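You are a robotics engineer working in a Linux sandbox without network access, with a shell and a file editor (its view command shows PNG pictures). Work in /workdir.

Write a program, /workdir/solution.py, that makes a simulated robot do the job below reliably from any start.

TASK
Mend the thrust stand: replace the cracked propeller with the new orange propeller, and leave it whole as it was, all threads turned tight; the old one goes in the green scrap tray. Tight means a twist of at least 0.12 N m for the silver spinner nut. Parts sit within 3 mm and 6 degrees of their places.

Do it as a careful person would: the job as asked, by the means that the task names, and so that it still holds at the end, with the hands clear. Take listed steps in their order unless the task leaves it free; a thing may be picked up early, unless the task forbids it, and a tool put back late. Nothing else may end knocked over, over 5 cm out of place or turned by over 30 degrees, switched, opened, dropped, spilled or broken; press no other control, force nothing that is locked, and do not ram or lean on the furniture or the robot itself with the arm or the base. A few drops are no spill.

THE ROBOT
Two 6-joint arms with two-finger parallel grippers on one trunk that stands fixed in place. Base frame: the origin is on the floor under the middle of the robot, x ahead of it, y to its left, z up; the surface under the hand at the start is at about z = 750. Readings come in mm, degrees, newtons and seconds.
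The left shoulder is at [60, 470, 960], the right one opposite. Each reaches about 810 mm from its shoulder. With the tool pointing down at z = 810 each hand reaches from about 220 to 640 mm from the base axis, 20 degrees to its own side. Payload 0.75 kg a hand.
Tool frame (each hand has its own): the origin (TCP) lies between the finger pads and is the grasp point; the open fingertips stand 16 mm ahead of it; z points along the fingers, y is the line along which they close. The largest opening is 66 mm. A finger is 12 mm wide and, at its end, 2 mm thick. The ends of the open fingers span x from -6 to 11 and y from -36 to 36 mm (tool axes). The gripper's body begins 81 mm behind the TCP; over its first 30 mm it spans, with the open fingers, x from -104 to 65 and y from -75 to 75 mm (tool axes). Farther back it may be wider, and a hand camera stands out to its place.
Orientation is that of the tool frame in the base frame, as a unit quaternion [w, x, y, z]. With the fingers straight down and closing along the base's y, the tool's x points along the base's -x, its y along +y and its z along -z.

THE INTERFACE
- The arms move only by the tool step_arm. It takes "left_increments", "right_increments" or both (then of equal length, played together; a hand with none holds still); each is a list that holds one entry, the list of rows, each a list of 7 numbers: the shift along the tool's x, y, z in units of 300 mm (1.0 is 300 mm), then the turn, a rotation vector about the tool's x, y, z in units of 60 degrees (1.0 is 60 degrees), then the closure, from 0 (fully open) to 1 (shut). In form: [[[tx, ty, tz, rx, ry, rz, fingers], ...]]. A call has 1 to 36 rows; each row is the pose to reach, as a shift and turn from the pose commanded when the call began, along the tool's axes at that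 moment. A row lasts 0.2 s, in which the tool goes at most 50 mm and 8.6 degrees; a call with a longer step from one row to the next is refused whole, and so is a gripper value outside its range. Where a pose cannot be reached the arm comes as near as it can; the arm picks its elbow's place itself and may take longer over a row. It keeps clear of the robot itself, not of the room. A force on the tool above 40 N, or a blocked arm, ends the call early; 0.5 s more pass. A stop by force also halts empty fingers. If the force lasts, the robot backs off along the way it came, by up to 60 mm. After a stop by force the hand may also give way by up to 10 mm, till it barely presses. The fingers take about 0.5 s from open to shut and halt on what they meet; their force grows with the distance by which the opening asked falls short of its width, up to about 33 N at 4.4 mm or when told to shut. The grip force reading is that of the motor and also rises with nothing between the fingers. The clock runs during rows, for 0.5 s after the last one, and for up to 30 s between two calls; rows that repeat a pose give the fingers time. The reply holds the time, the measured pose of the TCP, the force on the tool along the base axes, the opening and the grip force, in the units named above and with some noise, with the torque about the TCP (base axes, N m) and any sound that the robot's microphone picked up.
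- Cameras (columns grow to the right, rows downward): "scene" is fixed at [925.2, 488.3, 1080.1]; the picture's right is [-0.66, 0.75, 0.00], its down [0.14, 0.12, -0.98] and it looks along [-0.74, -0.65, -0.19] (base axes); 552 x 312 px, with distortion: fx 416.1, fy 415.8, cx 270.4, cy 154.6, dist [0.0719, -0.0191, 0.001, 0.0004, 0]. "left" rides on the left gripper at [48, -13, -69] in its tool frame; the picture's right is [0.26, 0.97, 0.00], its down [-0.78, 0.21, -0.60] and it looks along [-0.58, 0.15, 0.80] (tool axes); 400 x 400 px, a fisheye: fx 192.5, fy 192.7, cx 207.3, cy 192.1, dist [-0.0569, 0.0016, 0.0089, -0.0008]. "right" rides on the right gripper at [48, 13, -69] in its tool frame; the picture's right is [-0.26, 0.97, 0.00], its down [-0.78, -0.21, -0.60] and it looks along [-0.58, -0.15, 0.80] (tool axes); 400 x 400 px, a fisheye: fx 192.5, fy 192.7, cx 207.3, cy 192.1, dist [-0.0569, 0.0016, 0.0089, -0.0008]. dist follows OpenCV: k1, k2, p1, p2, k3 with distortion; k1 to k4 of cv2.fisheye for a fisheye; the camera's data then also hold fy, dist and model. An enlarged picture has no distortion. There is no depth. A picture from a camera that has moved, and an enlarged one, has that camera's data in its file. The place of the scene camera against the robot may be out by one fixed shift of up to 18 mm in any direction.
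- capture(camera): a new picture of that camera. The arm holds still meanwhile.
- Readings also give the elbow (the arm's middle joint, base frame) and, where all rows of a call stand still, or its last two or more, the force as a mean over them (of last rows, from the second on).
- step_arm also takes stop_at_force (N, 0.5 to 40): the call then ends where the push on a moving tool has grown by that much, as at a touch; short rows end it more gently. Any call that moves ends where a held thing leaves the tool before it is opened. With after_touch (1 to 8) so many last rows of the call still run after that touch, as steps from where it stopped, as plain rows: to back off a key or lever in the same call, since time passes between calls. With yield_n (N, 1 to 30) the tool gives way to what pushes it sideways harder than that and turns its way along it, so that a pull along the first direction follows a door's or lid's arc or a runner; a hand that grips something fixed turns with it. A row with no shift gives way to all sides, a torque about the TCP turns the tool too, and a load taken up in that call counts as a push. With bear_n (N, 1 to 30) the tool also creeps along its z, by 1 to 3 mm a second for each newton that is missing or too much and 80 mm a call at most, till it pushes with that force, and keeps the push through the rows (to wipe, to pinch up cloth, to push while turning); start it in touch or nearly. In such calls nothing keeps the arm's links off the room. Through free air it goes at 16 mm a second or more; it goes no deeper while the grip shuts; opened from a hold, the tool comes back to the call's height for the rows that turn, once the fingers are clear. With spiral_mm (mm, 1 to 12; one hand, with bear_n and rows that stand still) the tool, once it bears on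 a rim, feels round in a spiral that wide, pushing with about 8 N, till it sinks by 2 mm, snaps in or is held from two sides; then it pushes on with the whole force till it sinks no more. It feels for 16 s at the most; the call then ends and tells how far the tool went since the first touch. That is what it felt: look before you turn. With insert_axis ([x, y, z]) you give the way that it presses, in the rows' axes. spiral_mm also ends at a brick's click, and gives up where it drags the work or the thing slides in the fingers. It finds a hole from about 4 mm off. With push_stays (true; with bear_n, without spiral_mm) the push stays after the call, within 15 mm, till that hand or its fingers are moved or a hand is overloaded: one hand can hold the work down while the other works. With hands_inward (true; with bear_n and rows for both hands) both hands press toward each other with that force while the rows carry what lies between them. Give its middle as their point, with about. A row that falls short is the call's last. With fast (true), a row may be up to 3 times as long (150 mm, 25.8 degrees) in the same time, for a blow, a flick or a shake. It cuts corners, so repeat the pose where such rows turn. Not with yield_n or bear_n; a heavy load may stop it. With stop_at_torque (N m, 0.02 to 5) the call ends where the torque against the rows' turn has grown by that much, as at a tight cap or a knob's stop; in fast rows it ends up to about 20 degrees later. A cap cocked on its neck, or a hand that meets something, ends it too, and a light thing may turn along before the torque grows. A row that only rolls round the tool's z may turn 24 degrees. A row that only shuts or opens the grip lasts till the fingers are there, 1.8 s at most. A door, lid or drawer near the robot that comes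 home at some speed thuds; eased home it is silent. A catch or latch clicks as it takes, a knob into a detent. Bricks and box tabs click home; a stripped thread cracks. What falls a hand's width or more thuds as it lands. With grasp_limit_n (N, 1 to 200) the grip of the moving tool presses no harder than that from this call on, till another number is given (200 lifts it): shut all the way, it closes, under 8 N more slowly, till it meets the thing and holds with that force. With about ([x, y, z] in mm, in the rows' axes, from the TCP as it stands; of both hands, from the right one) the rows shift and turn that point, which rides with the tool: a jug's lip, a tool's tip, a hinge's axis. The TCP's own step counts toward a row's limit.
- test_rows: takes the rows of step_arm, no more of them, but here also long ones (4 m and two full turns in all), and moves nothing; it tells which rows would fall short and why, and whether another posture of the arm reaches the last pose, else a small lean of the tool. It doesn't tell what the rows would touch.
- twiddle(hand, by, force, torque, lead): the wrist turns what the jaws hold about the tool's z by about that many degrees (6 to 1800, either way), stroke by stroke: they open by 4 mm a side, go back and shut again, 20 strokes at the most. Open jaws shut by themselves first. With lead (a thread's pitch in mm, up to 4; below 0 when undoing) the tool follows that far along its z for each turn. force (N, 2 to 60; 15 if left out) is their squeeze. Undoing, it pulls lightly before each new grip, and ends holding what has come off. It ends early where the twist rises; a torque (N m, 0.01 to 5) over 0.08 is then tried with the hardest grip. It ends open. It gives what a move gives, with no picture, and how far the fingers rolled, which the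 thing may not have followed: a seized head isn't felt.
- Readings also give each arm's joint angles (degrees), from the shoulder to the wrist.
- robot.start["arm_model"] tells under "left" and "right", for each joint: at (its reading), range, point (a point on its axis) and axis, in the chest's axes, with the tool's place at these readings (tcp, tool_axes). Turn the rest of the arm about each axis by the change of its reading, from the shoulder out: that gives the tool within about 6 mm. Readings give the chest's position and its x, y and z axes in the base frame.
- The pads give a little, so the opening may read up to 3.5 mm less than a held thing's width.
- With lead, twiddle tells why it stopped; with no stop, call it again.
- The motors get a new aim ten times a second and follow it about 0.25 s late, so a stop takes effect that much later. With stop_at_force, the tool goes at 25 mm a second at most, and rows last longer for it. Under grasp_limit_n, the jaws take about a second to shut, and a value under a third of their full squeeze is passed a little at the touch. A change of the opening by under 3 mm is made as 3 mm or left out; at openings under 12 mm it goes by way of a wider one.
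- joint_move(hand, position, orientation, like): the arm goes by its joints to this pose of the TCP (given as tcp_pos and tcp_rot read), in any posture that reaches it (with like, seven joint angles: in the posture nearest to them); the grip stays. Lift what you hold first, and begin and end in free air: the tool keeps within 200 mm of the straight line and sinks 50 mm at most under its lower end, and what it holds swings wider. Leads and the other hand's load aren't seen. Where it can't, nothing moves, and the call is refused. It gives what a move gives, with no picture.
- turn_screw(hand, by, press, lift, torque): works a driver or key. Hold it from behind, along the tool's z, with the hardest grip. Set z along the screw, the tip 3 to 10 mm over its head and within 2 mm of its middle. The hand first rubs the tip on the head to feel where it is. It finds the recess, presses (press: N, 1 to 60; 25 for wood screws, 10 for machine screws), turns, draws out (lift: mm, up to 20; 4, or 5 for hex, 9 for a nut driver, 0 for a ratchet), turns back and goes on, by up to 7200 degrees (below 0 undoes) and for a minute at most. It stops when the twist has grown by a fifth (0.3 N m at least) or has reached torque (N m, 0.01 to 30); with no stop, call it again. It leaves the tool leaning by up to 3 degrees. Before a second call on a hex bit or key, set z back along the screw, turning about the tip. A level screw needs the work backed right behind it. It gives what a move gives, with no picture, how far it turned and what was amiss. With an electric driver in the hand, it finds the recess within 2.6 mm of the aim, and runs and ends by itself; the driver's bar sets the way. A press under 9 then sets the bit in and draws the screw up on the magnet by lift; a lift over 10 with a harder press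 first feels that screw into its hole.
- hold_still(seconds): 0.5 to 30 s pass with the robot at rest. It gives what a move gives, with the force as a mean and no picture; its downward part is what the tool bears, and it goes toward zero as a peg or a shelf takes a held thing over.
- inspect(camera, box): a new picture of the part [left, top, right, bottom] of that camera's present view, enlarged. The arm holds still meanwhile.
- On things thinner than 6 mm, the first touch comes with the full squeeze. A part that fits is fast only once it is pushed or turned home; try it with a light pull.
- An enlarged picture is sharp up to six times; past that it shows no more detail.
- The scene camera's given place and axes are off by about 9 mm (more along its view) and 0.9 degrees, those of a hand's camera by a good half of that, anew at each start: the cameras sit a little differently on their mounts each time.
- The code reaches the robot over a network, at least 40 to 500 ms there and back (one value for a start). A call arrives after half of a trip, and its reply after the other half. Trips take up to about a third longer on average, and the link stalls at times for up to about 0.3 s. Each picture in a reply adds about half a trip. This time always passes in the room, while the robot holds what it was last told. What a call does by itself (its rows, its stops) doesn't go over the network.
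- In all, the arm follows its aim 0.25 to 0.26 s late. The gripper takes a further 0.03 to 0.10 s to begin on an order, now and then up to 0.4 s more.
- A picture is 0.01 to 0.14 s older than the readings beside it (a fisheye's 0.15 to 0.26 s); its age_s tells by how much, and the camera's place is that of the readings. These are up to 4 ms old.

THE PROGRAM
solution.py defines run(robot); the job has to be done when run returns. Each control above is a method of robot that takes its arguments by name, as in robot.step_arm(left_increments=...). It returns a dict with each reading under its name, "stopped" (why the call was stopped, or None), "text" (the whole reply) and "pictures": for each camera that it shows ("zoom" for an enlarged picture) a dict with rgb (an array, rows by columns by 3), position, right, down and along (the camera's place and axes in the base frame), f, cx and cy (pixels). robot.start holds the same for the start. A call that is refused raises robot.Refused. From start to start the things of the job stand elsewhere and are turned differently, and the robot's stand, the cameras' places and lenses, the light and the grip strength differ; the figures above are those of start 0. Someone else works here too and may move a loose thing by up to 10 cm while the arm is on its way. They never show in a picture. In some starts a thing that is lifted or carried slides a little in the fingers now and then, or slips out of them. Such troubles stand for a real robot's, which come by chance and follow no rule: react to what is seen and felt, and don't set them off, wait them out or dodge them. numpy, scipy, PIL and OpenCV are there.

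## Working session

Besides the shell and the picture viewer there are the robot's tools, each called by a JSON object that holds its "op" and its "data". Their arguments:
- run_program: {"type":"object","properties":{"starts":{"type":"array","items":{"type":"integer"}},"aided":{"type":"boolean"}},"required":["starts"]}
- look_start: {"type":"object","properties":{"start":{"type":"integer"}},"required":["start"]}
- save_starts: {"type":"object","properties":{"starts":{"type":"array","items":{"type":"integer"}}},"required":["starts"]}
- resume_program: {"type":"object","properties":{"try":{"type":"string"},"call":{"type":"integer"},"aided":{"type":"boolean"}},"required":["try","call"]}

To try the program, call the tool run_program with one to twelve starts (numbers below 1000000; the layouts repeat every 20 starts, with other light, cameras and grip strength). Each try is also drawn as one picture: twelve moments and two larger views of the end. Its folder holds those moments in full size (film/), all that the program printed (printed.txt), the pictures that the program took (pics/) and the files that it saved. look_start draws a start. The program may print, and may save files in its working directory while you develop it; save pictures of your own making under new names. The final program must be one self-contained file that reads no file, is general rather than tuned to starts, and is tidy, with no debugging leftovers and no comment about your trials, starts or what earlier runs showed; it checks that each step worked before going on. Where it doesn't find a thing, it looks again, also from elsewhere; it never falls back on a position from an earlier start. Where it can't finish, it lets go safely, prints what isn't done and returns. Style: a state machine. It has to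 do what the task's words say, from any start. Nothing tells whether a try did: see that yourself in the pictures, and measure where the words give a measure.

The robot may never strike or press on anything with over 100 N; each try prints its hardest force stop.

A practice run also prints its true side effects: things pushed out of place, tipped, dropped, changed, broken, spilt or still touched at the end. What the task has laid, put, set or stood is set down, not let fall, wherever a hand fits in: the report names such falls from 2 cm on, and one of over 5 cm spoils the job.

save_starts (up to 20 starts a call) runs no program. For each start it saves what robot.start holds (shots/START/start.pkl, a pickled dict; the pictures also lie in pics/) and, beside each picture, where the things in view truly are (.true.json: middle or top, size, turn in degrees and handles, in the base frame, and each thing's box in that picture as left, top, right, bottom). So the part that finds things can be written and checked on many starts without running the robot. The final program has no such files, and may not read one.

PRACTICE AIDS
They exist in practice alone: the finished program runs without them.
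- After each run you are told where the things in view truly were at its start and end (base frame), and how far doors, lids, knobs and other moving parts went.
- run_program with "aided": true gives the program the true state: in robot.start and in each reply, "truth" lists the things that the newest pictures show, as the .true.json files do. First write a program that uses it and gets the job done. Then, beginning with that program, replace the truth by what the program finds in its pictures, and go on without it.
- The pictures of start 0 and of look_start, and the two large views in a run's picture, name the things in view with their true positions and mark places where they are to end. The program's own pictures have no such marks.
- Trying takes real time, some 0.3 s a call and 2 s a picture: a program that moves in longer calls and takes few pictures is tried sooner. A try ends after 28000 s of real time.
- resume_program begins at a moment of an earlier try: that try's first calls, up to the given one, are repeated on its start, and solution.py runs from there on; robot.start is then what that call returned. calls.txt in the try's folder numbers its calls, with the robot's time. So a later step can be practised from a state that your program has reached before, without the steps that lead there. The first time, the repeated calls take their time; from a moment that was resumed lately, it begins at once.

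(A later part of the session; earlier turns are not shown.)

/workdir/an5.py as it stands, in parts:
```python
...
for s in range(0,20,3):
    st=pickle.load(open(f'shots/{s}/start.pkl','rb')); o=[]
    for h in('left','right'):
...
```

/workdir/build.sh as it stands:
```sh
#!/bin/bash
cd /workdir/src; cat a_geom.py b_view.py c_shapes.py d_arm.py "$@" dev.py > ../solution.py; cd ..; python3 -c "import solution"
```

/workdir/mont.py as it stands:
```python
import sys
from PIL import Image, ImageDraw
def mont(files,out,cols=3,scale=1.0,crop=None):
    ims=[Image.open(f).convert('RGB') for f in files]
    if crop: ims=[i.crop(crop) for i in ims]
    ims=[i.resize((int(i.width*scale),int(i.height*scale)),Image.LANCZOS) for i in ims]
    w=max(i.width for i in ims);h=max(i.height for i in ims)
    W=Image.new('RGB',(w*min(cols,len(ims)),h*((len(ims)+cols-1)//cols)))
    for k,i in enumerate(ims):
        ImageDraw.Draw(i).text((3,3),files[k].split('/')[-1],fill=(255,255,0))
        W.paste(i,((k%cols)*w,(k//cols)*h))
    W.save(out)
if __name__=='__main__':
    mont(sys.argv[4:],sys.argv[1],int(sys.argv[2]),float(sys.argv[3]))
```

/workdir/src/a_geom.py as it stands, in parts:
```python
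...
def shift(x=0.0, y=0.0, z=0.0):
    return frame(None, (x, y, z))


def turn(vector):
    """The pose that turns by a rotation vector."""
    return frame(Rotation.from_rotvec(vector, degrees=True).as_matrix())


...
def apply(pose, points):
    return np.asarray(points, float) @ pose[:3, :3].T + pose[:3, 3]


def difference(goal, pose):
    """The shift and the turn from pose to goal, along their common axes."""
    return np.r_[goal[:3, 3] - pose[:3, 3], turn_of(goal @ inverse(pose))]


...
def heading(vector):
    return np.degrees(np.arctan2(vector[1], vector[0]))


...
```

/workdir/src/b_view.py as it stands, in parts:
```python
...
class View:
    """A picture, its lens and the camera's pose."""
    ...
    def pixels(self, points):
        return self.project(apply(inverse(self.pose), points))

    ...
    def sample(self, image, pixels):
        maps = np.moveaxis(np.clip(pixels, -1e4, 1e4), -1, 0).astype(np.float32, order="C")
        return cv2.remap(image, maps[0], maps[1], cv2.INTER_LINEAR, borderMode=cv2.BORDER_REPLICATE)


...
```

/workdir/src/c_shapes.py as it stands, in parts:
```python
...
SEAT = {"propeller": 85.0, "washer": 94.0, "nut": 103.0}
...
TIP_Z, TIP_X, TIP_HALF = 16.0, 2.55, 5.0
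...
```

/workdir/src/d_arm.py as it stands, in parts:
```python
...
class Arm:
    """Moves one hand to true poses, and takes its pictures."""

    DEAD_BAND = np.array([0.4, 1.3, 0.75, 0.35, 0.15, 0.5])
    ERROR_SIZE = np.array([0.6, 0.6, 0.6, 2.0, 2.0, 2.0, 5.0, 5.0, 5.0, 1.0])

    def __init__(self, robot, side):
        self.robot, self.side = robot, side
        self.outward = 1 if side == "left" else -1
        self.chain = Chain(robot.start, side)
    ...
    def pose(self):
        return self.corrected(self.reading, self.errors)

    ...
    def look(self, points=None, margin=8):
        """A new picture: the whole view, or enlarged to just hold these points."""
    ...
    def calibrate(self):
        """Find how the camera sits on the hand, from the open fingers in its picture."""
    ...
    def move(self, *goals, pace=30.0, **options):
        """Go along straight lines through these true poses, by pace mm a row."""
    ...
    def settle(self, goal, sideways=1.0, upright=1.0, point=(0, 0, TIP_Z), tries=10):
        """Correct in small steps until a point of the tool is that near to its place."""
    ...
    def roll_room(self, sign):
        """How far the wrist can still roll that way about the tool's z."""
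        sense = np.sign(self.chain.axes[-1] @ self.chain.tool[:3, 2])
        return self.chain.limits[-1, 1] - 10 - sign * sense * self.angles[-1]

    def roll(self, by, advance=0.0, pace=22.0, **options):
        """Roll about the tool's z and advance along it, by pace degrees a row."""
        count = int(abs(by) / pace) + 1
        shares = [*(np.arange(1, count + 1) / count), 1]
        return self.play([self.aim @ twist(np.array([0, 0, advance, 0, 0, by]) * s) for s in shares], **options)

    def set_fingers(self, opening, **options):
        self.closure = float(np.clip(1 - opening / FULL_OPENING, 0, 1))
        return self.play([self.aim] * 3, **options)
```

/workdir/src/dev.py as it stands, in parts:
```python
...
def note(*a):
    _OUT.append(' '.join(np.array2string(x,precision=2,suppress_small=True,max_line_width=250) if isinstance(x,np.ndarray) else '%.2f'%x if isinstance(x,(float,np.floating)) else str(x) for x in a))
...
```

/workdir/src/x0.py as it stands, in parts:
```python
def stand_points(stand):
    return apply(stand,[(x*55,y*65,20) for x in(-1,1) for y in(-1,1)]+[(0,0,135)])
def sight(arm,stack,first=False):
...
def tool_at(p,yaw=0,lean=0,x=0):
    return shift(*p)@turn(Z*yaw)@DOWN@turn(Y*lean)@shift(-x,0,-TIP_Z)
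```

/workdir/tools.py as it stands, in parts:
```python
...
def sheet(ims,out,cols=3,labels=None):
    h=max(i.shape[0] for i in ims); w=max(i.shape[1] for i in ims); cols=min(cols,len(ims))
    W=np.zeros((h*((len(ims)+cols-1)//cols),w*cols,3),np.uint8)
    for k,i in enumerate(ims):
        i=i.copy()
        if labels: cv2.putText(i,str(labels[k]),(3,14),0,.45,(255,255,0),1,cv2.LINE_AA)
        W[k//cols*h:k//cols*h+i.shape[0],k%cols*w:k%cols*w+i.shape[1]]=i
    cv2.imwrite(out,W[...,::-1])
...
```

View /workdir/tmp/m.png

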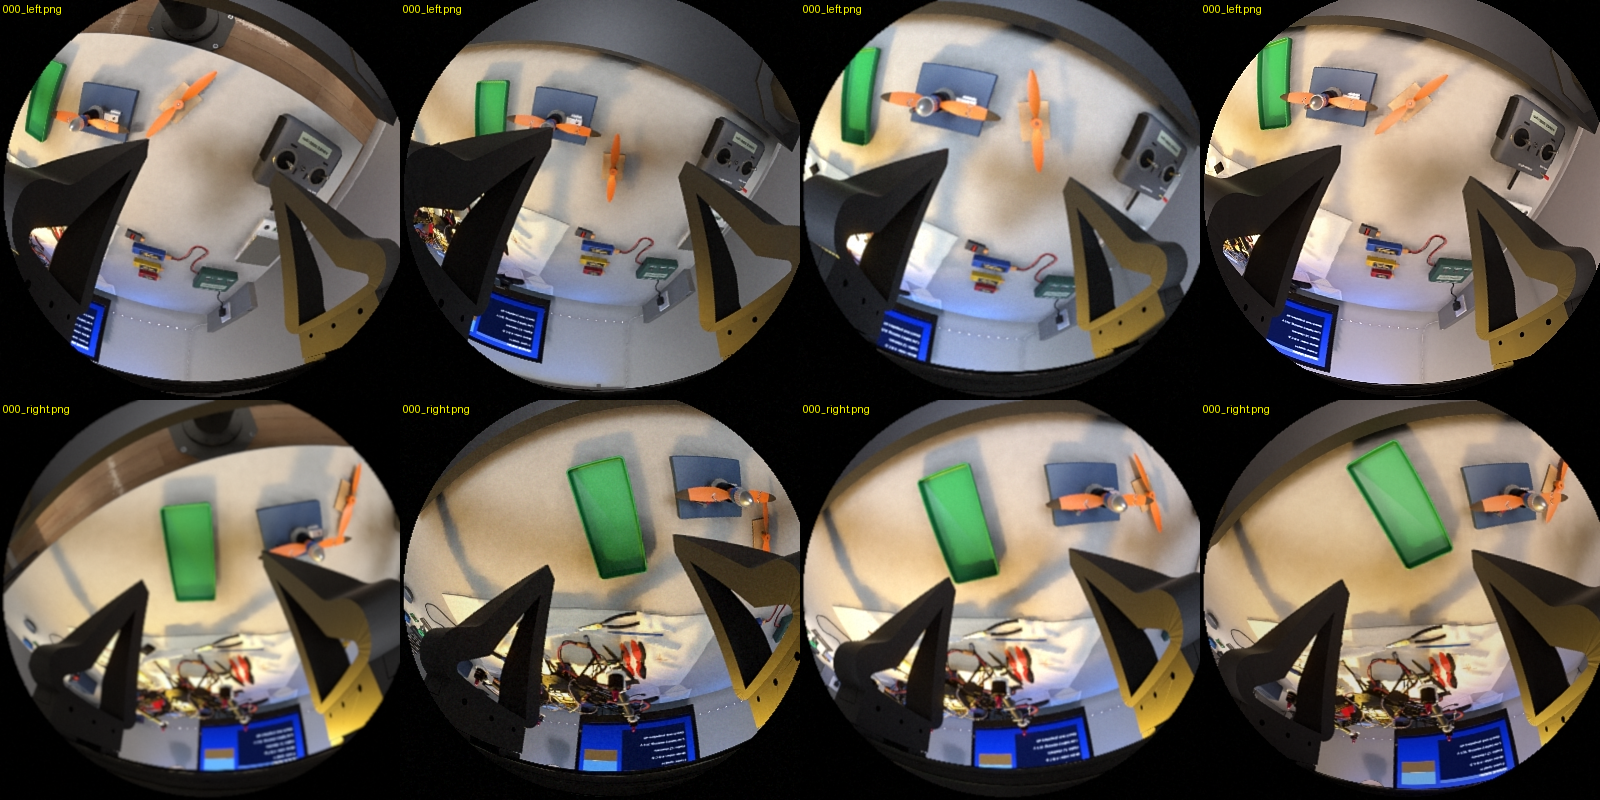

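```bash
cd /workdir && cat > an6.py <<'E'
from tools import *
ims=[];lab=[]
for s in (0,3,12,13):
    st=pickle.load(open(f'shots/{s}/start.pkl','rb'))
    for side in('left','right'):
        v=View(st['pictures'][side])
        xs=np.arange(50,750,2.);ys=np.arange(-400,500,2.)
        P=np.stack(np.broadcast_arrays(xs[:,None],ys[None,:],750.),-1)
        im=v.sample(v.rgb,v.pixels(P)).astype(np.uint8)
        for x in range(100,750,100): im[(x-50)//2,::4]=255;cv2.putText(im,str(x),(0,(x-50)//2),0,.35,(255,0,255))
        for y in range(-400,500,100): im[::4,(y+400)//2]=255;cv2.putText(im,str(y),((y+400)//2,345),0,.35,(255,0,255))
        ims.append(im);lab.append(f'{s}{side}')
sheet(ims,'tmp/m.png',4,lab)
E
python3 an6.py
```

```text
(no output)
```

View /workdir/tmp/m.png

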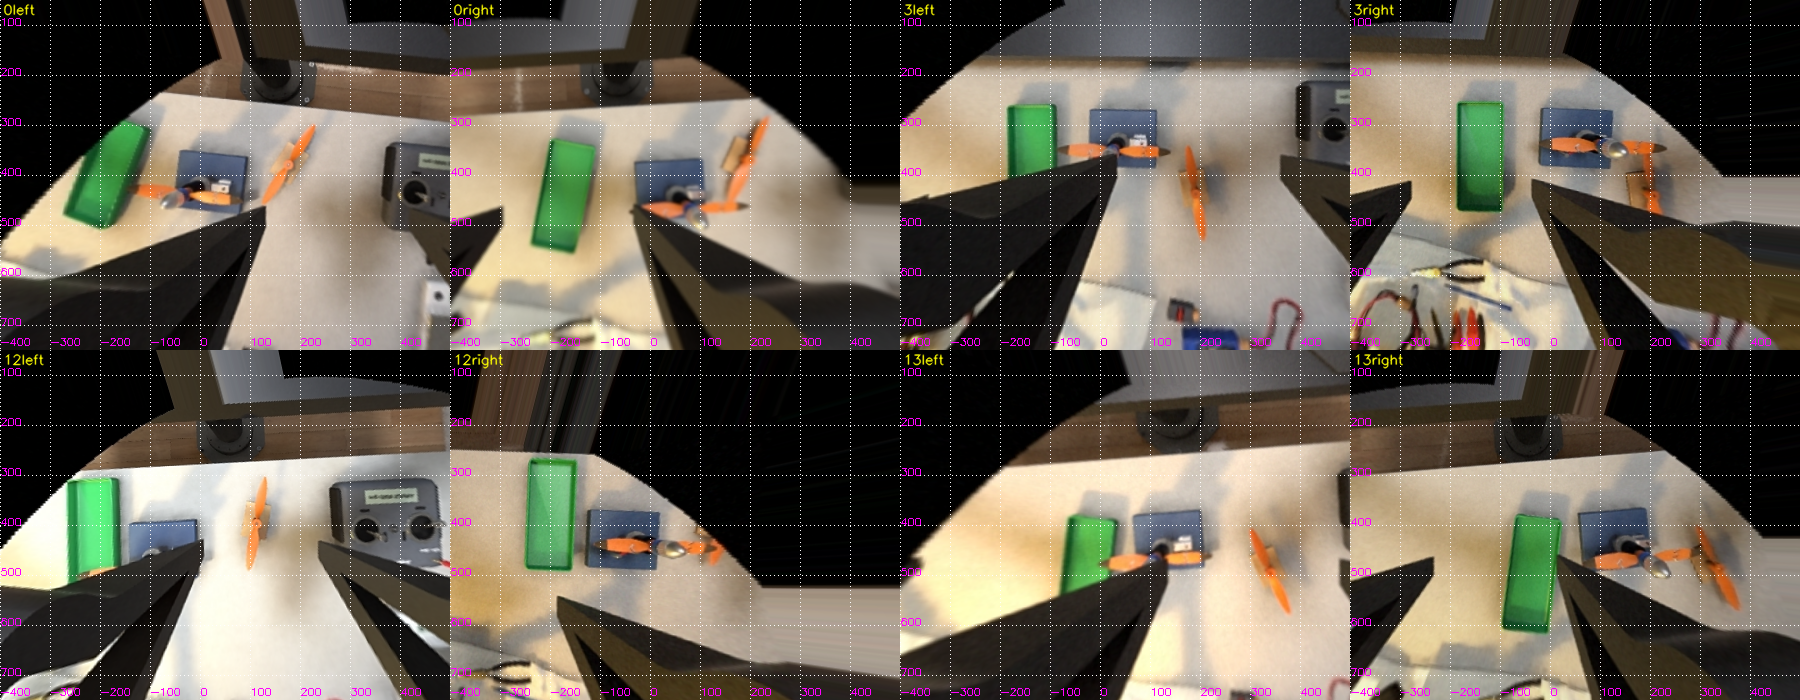

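```bash
cd /workdir && cat > src/x2.py <<'E'
def run(robot):
    L,R=Arm(robot,'left'),Arm(robot,'right')
    T=lambda n:(robot.truth[n]['centre'],robot.truth[n]['yaw'],robot.truth[n]['tilt'])
    S=np.array(robot.truth['thrust stand']['centre']); stand=shift(S[0],S[1],750)
    A,B=(L,R) if S[1]>0 else (R,L); A.stand=stand
    B.move(tool_at([300,B.outward*280,980]))
    A.move(stand@tool_at([20,A.outward*10,180]))
    A.calibrate()
    stack={k:shift(z=SEAT[k])@turn(Z*90) for k in SEAT}
    sight(A,stack,True); sight(A,stack)
    g=A.stand@tool_at([0,0,140]); A.move(g); A.settle(g,2,3); sight(A,stack)
    A.set_fingers(44)
    g=A.stand@tool_at([0,0,106]); A.move(g,pace=10); A.settle(g,1.5,1.5)
    sc=View(robot.start['pictures']['scene'])
    def side(p):
        u,v=sc.pixels(p); robot.inspect(camera='scene',box=[int(a) for a in(u-46,v-26,u+46,v+26)])
    def near(): A.look(apply(A.pose,[(-16,-16,20),(16,16,-5)]))
    z=103
    for k in range(8):
        A.roll(A.roll_room(1)); stack['nut']=shift(z=z)
        sight(A,stack)
        yaw=heading(-A.pose[:3,0]); g=A.stand@tool_at([0,0,z+3],yaw)
        A.settle(g,.8,1)
        r=A.set_fingers(0)
        by=-A.roll_room(-1); r=A.roll(by,by/360*.8); z=min(108,z+.73)
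        note('stroke',k,T('silver spinner nut'))
        A.set_fingers(44)
    A.roll(A.roll_room(1)/2); 
    sx=110 if S[0]<350 else -110
    def take(name,z,yaw,x,lift):
        sight(A,stack); g=A.stand@tool_at([0,0,z],yaw,0,x); A.move(g,pace=10); sight(A,stack); g=A.stand@tool_at([0,0,z],yaw,0,x); A.settle(g,.8,1); near()
        r=A.set_fingers(0,grasp_limit_n=8); near(); note('grip',T(name),A.opening)
        for dz in range(5,lift+1,5):
            r=A.move(shift(z=dz)@g,pace=3); note('lift',dz,difference(A.pose,g),r[A.side+'_force'],T(name),T('thrust stand'))
        r=A.set_fingers(0,grasp_limit_n=200); near(); side(apply(stand,[0,0,110])); 
        A.move(A.stand@tool_at([0,0,150],yaw,0,x)); near(); A.look(stand_points(A.stand))
    def put(name,p,z,yaw,x):
        A.move(A.stand@tool_at([*p,150],yaw,0,x),A.stand@tool_at([*p,z+20],yaw,0,x))
        for dz in (8,4,0,-4):
            g=A.stand@tool_at([*p,z+dz],yaw,0,x); r=A.move(g,pace=4); note('lower',dz,difference(A.pose,g),r[A.side+'_force'],T(name))
        near(); A.set_fingers(44); A.move(shift(z=25)@g,pace=8); note('left',T(name)); A.look(apply(A.stand,[(p[0]+a,p[1]+b,c) for a in(-20,20) for b in (-20,20) for c in(0,28)]))
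        A.move(shift(z=70)@g); A.look(apply(A.stand,[(p[0]+a,p[1]+b,c) for a in(-20,20) for b in (-20,20) for c in(0,28)])); A.look()
        A.move(shift(z=150)@g,A.stand@tool_at([0,0,140],yaw,0,x))
    yaw=-90*A.outward
    take('silver spinner nut',111,yaw,0,15); del stack['nut']
    put('silver spinner nut',(sx,A.outward*70),3,yaw,0)
    take('blue thrust washer',95.5,yaw,TIP_X,25); del stack['washer']
    put('blue thrust washer',(sx,A.outward*10),1.5,yaw,TIP_X)
    take('cracked propeller',86.5,yaw,TIP_X,35); del stack['propeller']
    A.move(A.stand@tool_at([0,30,115],yaw,0,TIP_X)); A.look(apply(A.stand,[(-15,-15,80),(15,15,115)]))
    A.move(A.stand@tool_at([30,0,125],yaw,0,TIP_X)); A.look(apply(A.stand,[(-15,-15,80),(15,15,115)]));  A.look(stand_points(A.stand))
E
./build.sh x0.py x2.py
```

```text
(no output)
```

{"op": "run_program", "data": {"starts": [7], "aided": true}}

```text
start 7: the program ran to its end; ended at 228 s after 173 calls; force stops 0; side effects: ts old is still touched; picture: runs/009_start7/film.png
truly, at the start (base frame, mm): new orange propeller middle [327.0, 176.0, 772.0], turned 24.0 degrees; blue thrust washer middle [325.0, 30.0, 848.0], turned -90.0 degrees; silver spinner nut middle [325.0, 30.0, 867.0], turned -90.0 degrees; cracked propeller middle [325.0, 30.0, 839.0], turned -90.0 degrees; green scrap tray top [346.0, -190.0, 754.0], turned -89.0 degrees; propeller peg middle [327.0, 176.0, 763.0], turned -66.0 degrees; thrust stand middle [325.0, 30.0, 806.0], turned -90.0 degrees; green scrap tray middle [346.0, -190.0, 761.0], turned -89.0 degrees; red propeller nut middle [586.0, -179.0, 947.0], turned -90.0 degrees; motor bell middle [586.0, -179.0, 925.0], turned to 0.0 degrees (shut 0.0, open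 360.0); roll stick middle [295.0, 402.0, 816.0], turned to -0.0 degrees (shut -25.0, open 25.0); long-nose pliers middle [595.0, -205.0, 759.0], turned -85.0 degrees; pliers handle middle [612.0, -189.0, 759.0], turned to -0.0 degrees (shut 0.0, open 35.0); transmitter power button middle [295.0, 450.0, 792.0], slid to -0.0 (shut 0.0, open 2.0); radio transmitter middle [317.0, 450.0, 771.0], turned -90.0 degrees; blue spudger middle [652.0, -143.0, 757.0], turned -106.0 degrees
truly, at the end (base frame, mm): new orange propeller middle [327.0, 176.0, 772.0], turned 24.0 degrees; blue thrust washer middle [436.0, 34.0, 754.0], turned -89.0 degrees; silver spinner nut middle [442.0, 93.0, 764.0], turned 15.0 degrees; cracked propeller middle [357.0, 27.0, 882.0], turned -94.0 degrees; green scrap tray top [346.0, -190.0, 754.0], turned -89.0 degrees; thrust stand middle [325.0, 30.0, 806.0], turned -90.0 degrees; propeller peg middle [327.0, 176.0, 763.0], turned -66.0 degrees; green scrap tray middle [346.0, -190.0, 761.0], turned -89.0 degrees; motor bell middle [586.0, -179.0, 925.0], turned to 0.0 degrees (shut 0.0, open 360.0); red propeller nut middle [586.0, -179.0, 947.0], turned -90.0 degrees; long-nose pliers middle [595.0, -205.0, 759.0], turned -85.0 degrees; voltage checker middle [660.0, 151.0, 756.0], turned -10.0 degrees; pliers handle middle [612.0, -189.0, 759.0], turned to -0.0 degrees (shut 0.0, open 35.0); blue spudger middle [652.0, -143.0, 757.0], turned -106.0 degrees; motor bell middle [586.0, -520.0, 925.0], turned to 0.0 degrees (shut 0.0, open 360.0); roll stick middle [295.0, 402.0, 816.0], turned to -0.0 degrees (shut -25.0, open 25.0)
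truly, parts that move: motor bell turns from 0 (shut) to 360 (open) degrees: 0 at the start, 0 to 0 on the way, 0 at the end; roll stick turns from -25 (shut) to 25 (open) degrees: -0 at the start, -0 to -0 on the way, -0 at the end; pliers handle turns from 0 (shut) to 35 (open) degrees: -0 at the start, -0 to -0 on the way, -0 at the end; transmitter power button slides from 0 (shut) to 2 (open) mm: -0 at the start, -0 to -0 on the way, -0 at the end; motor bell turns from 0 (shut) to 360 (open) degrees: 0 at the start, 0 to 0 on the way, 0 at the end; motor bell turns from 0 (shut) to 360 (open) degrees: 0 at the start, 0 to 0 on the way, 0 at the end
```

```bash
cd /workdir && grep -v "^#\|settle" runs/009_start7/notes.txt | cut -c1-200 | tail -52; ls runs/009_start7/pics/*.png | tail -32 | tr '\n' ' '; python3 mont.py tmp/m.png 7 0.55 $(ls runs/009_start7/pics/*.png | tail -35)
```

```text
sight 0.90 206 arm [ 0.17  0.03 -0.16 -0.02  0.12 -0.  ] stand [-0.14  0.07  0.    0.    0.    0.01]
sight 0.89 194 arm [-0.16  0.14  0.31 -0.19 -0.21  0.  ] stand [ 0.48 -0.48  0.    0.    0.   -0.03]
sight 0.75 158 arm [ 0.04 -0.07 -0.35  0.27  0.16  0.  ] stand [-1.97 -0.44  0.    0.    0.    0.1 ]
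stroke 0 ([325.0, 30.0, 868.0], -140.0, 0)
sight 0.75 157 arm [-0.   -0.    0.25  0.01 -0.01 -0.  ] stand [ 0.47  0.06  0.    0.    0.   -0.05]
stroke 1 ([325.0, 30.0, 869.0], -169.0, 0)
sight 0.76 159 arm [ 0.    0.   -0.06 -0.01  0.01 -0.  ] stand [-0.12 -0.18  0.    0.    0.    0.05]
stroke 2 ([325.0, 30.0, 869.0], 165.0, 0)
sight 0.76 159 arm [-0.01  0.   -0.27 -0.01 -0.03  0.  ] stand [-0.14 -0.27  0.    0.    0.   -0.01]
stroke 3 ([325.0, 30.0, 870.0], 132.0, 0)
sight 0.78 164 arm [ 0.    0.01  0.26 -0.04  0.    0.  ] stand [ 0.35  0.46  0.    0.    0.   -0.03]
stroke 4 ([325.0, 30.0, 871.0], 103.0, 0)
sight 0.76 162 arm [ 0.   -0.01 -0.14  0.05  0.01  0.  ] stand [-0.18 -0.3   0.    0.    0.    0.03]
stroke 5 ([325.0, 30.0, 872.0], 79.0, 0)
sight 0.79 169 arm [ 0.01  0.01 -0.14 -0.03  0.06 -0.  ] stand [ 0.09  0.    0.    0.    0.   -0.  ]
stroke 6 ([325.0, 30.0, 872.0], 44.0, 1)
sight 0.76 163 arm [-0.01 -0.02  0.15  0.07 -0.02 -0.  ] stand [-0.28  0.29  0.    0.    0.   -0.08]
stroke 7 ([325.0, 30.0, 874.0], 16.0, 0)
sight 0.85 176 arm [ 0.05  0.1   0.02 -0.32  0.15 -0.  ] stand [ 1.48 -0.29  0.    0.    0.   -0.09]
sight 0.84 174 arm [-0.01 -0.02  0.33  0.07 -0.02 -0.  ] stand [ 0.07 -0.62  0.    0.    0.    0.05]
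grip ([325.0, 30.0, 872.0], 18.0, 0) 22.30
lift 5 [-0.51 -1.46  4.26 -0.09 -0.28 -0.24] [2.2, -4.1, -2.6] ([326.0, 30.0, 876.0], 18.0, 0) ([325.0, 30.0, 806.0], -90.0, 0)
lift 10 [-0.26  0.76  7.92  0.15  0.28  0.11] [0.1, 0.5, -4.7] ([326.0, 32.0, 880.0], 18.0, 0) ([325.0, 30.0, 806.0], -90.0, 0)
lift 15 [ 1.2   0.68 15.76  0.06 -0.1   0.13] [0.8, -2.0, -3.7] ([327.0, 31.0, 888.0], 18.0, 0) ([325.0, 30.0, 806.0], -90.0, 0)
lower 8 [-0.51  0.65  0.05 -0.29 -0.13  0.2 ] [1.0, -0.4, 1.4] ([439.0, 96.0, 771.0], 16.0, 0)
lower 4 [-2.16  2.71 -3.68  0.45  0.43  0.14] [-6.6, 7.9, 1.9] ([438.0, 98.0, 764.0], 16.0, 0)
lower 0 [0.37 0.04 0.43 0.2  0.19 0.12] [-7.0, 8.7, 3.8] ([440.0, 95.0, 764.0], 16.0, 0)
lower -4 [ 2.16 -1.97  4.34 -0.38 -0.39 -0.51] [1.8, -0.5, 9.4] ([442.0, 93.0, 764.0], 15.0, 0)
left ([442.0, 93.0, 764.0], 15.0, 0)
sight 0.86 165 arm [-0.01  0.07 -0.45 -0.08 -0.01  0.  ] stand [ 0.06  0.18  0.    0.    0.   -0.  ]
sight 0.84 152 arm [-0.    0.    0.19 -0.01 -0.03  0.  ] stand [-0.03 -0.25  0.    0.    0.   -0.03]
grip ([326.0, 30.0, 848.0], -90.0, 0) 21.60
lift 5 [-1.21  0.21  0.67  0.34  0.45  0.07] [1.0, -1.6, -4.5] ([325.0, 31.0, 851.0], -90.0, 0) ([325.0, 30.0, 806.0], -90.0, 0)
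lift 10 [-0.76 -0.25 11.4  -0.   -0.18 -0.24] [1.1, -2.1, -3.6] ([326.0, 30.0, 862.0], -90.0, 1) ([325.0, 30.0, 806.0], -90.0, 0)
lift 15 [ 0.72  0.15 16.8  -0.17 -0.33 -0.12] [-1.1, 0.8, -4.6] ([327.0, 31.0, 867.0], -90.0, 1) ([325.0, 30.0, 806.0], -90.0, 0)
lift 20 [ 0.08  0.   20.93 -0.02  0.   -0.09] [0.3, -0.1, -3.0] ([326.0, 30.0, 871.0], -90.0, 0) ([325.0, 30.0, 806.0], -90.0, 0)
lift 25 [-0.06  0.18 27.53 -0.02  0.02  0.02] [-0.4, 0.0, -4.8] ([326.0, 30.0, 878.0], -90.0, 0) ([325.0, 30.0, 806.0], -90.0, 0)
lower 8 [-1.25  2.43 -5.97  0.13  0.17 -0.07] [-2.1, 3.5, 1.6] ([435.0, 37.0, 758.0], -89.0, 0)
lower 4 [-1.69  2.67 -3.47  0.61  0.66  0.04] [-9.5, 11.5, 2.4] ([434.0, 37.0, 757.0], -89.0, 1)
lower 0 [-0.32  0.14 -0.87  0.05  0.1   0.07] [-5.7, 7.2, 2.1] ([436.0, 35.0, 755.0], -89.0, 0)
lower -4 [ 0.01 -0.53  3.04 -0.27 -0.22  0.1 ] [0.1, -0.6, 9.5] ([436.0, 34.0, 755.0], -89.0, 1)
left ([436.0, 34.0, 754.0], -89.0, 0)
sight 0.81 157 arm [ 0.03 -0.02  0.04  0.02  0.03  0.  ] stand [0.28 0.27 0.   0.   0.   0.01]
sight 0.78 131 arm [ 0.    0.01  0.3   0.36 -0.09 -0.  ] stand [-0.16  0.56  0.    0.    0.    0.01]
grip ([326.0, 30.0, 840.0], -88.0, 0) 17.30
lift 5 [-0.85 -0.39  3.58 -0.16  0.12 -0.  ] [3.2, -6.6, -2.8] ([325.0, 30.0, 843.0], -88.0, 0) ([325.0, 30.0, 806.0], -90.0, 0)
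lift 10 [-1.01 -0.39  8.35  0.07  0.05 -0.3 ] [-1.3, -0.5, -4.8] ([325.0, 31.0, 847.0], -88.0, 0) ([325.0, 30.0, 806.0], -90.0, 0)
lift 15 [-0.6   0.   18.1   0.22 -0.09 -0.21] [-0.8, 0.9, -4.7] ([326.0, 30.0, 855.0], -94.0, 0) ([325.0, 30.0, 806.0], -90.0, 0)
lift 20 [-0.59 -0.05 19.27  0.06  0.24  0.02] [-1.5, -0.4, -4.4] ([326.0, 30.0, 857.0], -94.0, 0) ([325.0, 30.0, 806.0], -90.0, 0)
lift 25 [-0.63  0.15 25.96 -0.11  0.09  0.06] [-2.4, 1.9, -5.1] ([326.0, 30.0, 863.0], -94.0, 0) ([325.0, 30.0, 806.0], -90.0, 0)
lift 30 [ 4.66  0.59 33.18 -0.3  -0.55  0.25] [0.4, -0.7, -3.7] ([331.0, 30.0, 870.0], -94.0, 1) ([325.0, 30.0, 806.0], -90.0, 0)
lift 35 [ 3.13 -0.11 37.77 -0.38 -0.62  0.06] [0.3, -1.1, -4.1] ([330.0, 30.0, 875.0], -94.0, 1) ([325.0, 30.0, 806.0], -90.0, 0)
runs/009_start7/pics/116_zoom.png runs/009_start7/pics/122_zoom.png runs/009_start7/pics/123_zoom.png runs/009_start7/pics/125_zoom.png runs/009_start7/pics/126_zoom.png runs/009_start7/pics/133_zoom.png runs/009_start7/pics/136_zoom.png runs/009_start7/pics/138_zoom.png runs/009_start7/pics/139_left.png runs/009_start7/pics/142_zoom.png runs/009_start7/pics/144_zoom.png runs/009_start7/pics/146_zoom.png runs/009_start7/pics/148_zoom.png runs/009_start7/pics/156_zoom.png runs/009_start7/pics/157_zoom.png runs/009_start7/pics/159_zoom.png runs/009_start7/pics/160_zoom.png runs/009_start7/pics/167_zoom.png runs/009_start7/pics/170_zoom.png runs/009_start7/pics/173_zoom.png runs/009_start7/pics/174_left.png runs/009_start7/pics/176_zoom.png runs/009_start7/pics/178_zoom.png runs/009_start7/pics/182_zoom.png runs/009_start7/pics/185_zoom.png runs/009_start7/pics/195_zoom.png runs/009_start7/pics/196_zoom.png runs/009_start7/pics/198_zoom.png runs/009_start7/pics/199_zoom.png runs/009_start7/pics/201_zoom.png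 runs/009_start7/pics/203_zoom.png runs/009_start7/pics/204_zoom.png 
```

View /workdir/tmp/m.png

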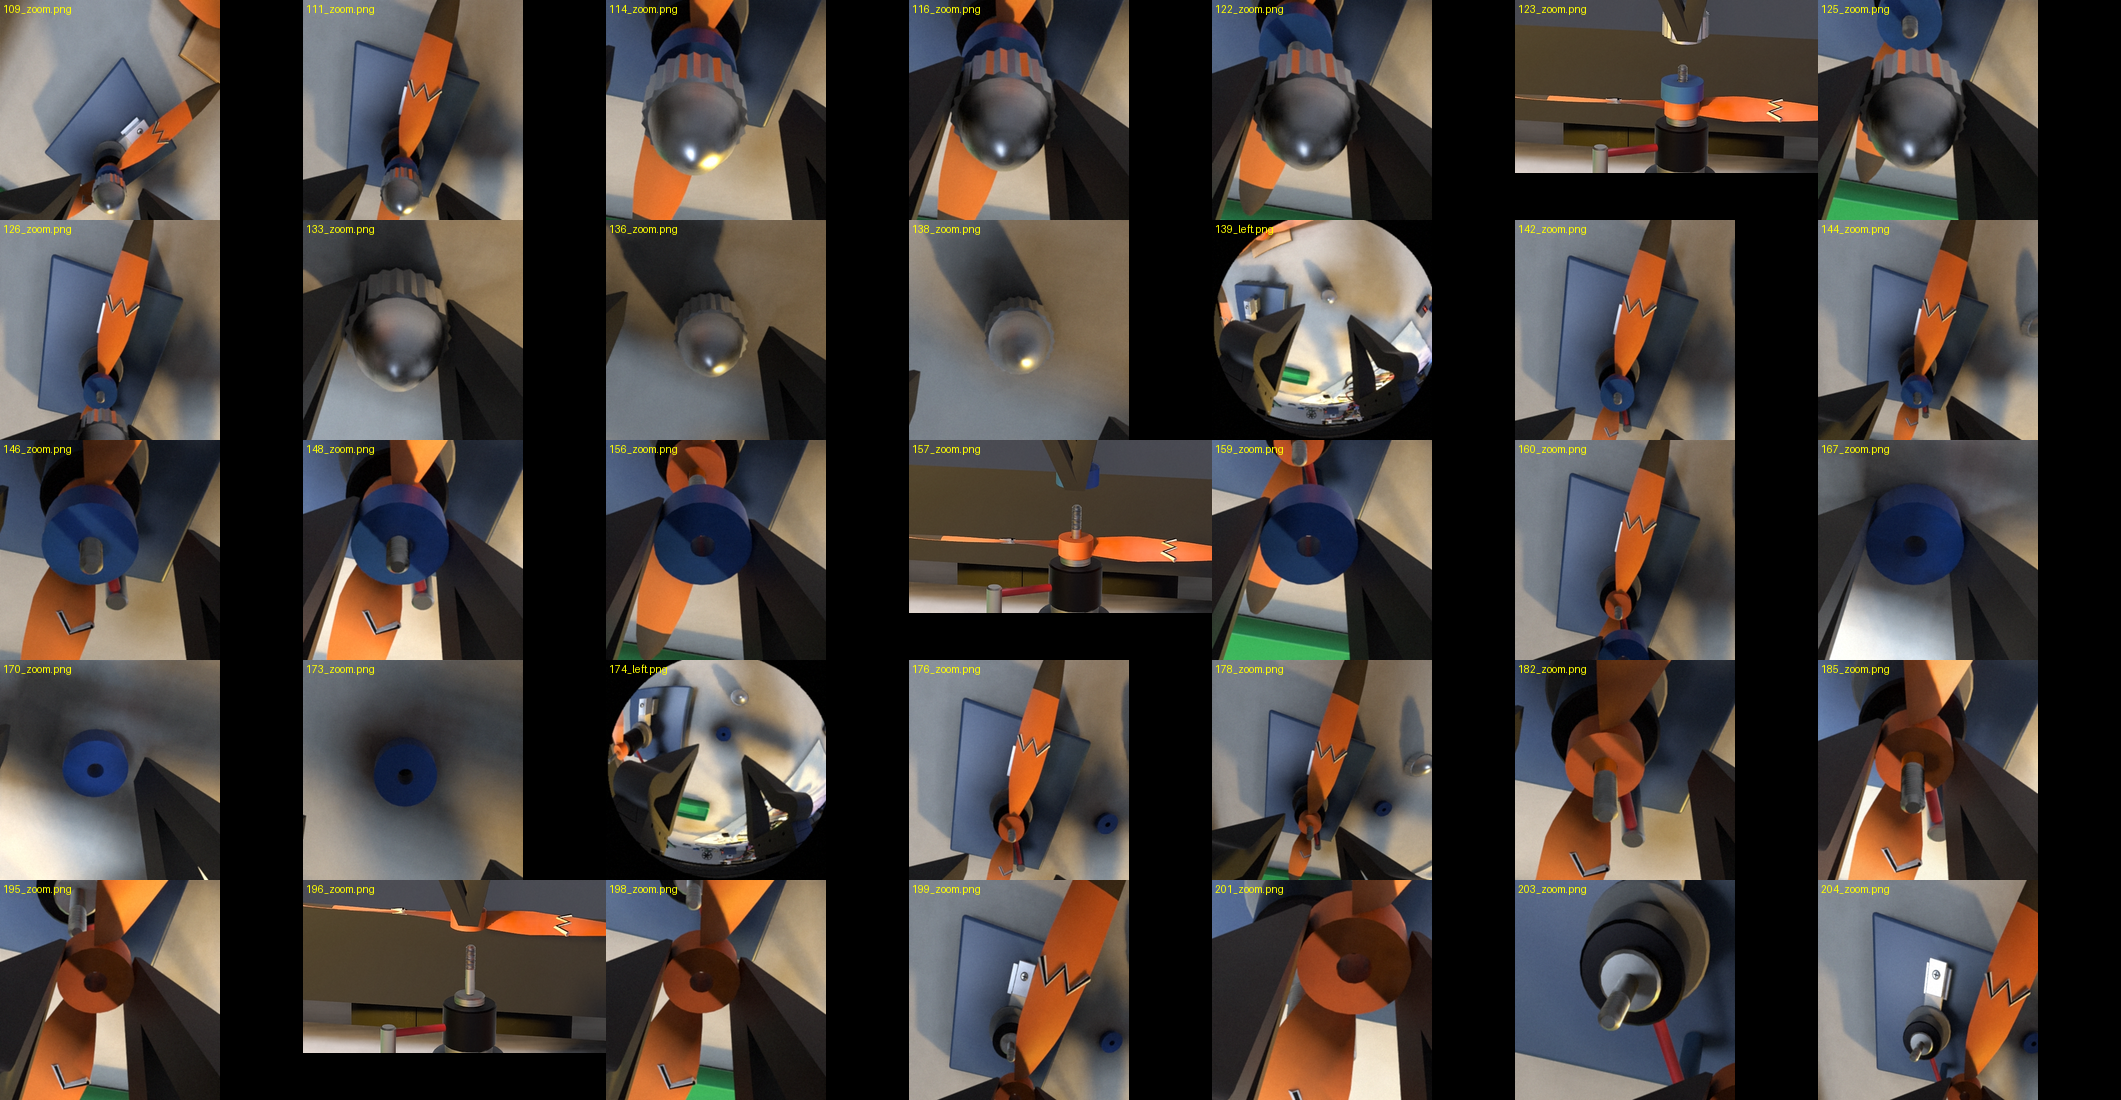

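```bash
cd /workdir && python3 mont.py tmp/m.png 3 1.3 runs/009_start7/pics/{203,133,138,123,157,196}_zoom.png
```

```text
(no output)
```

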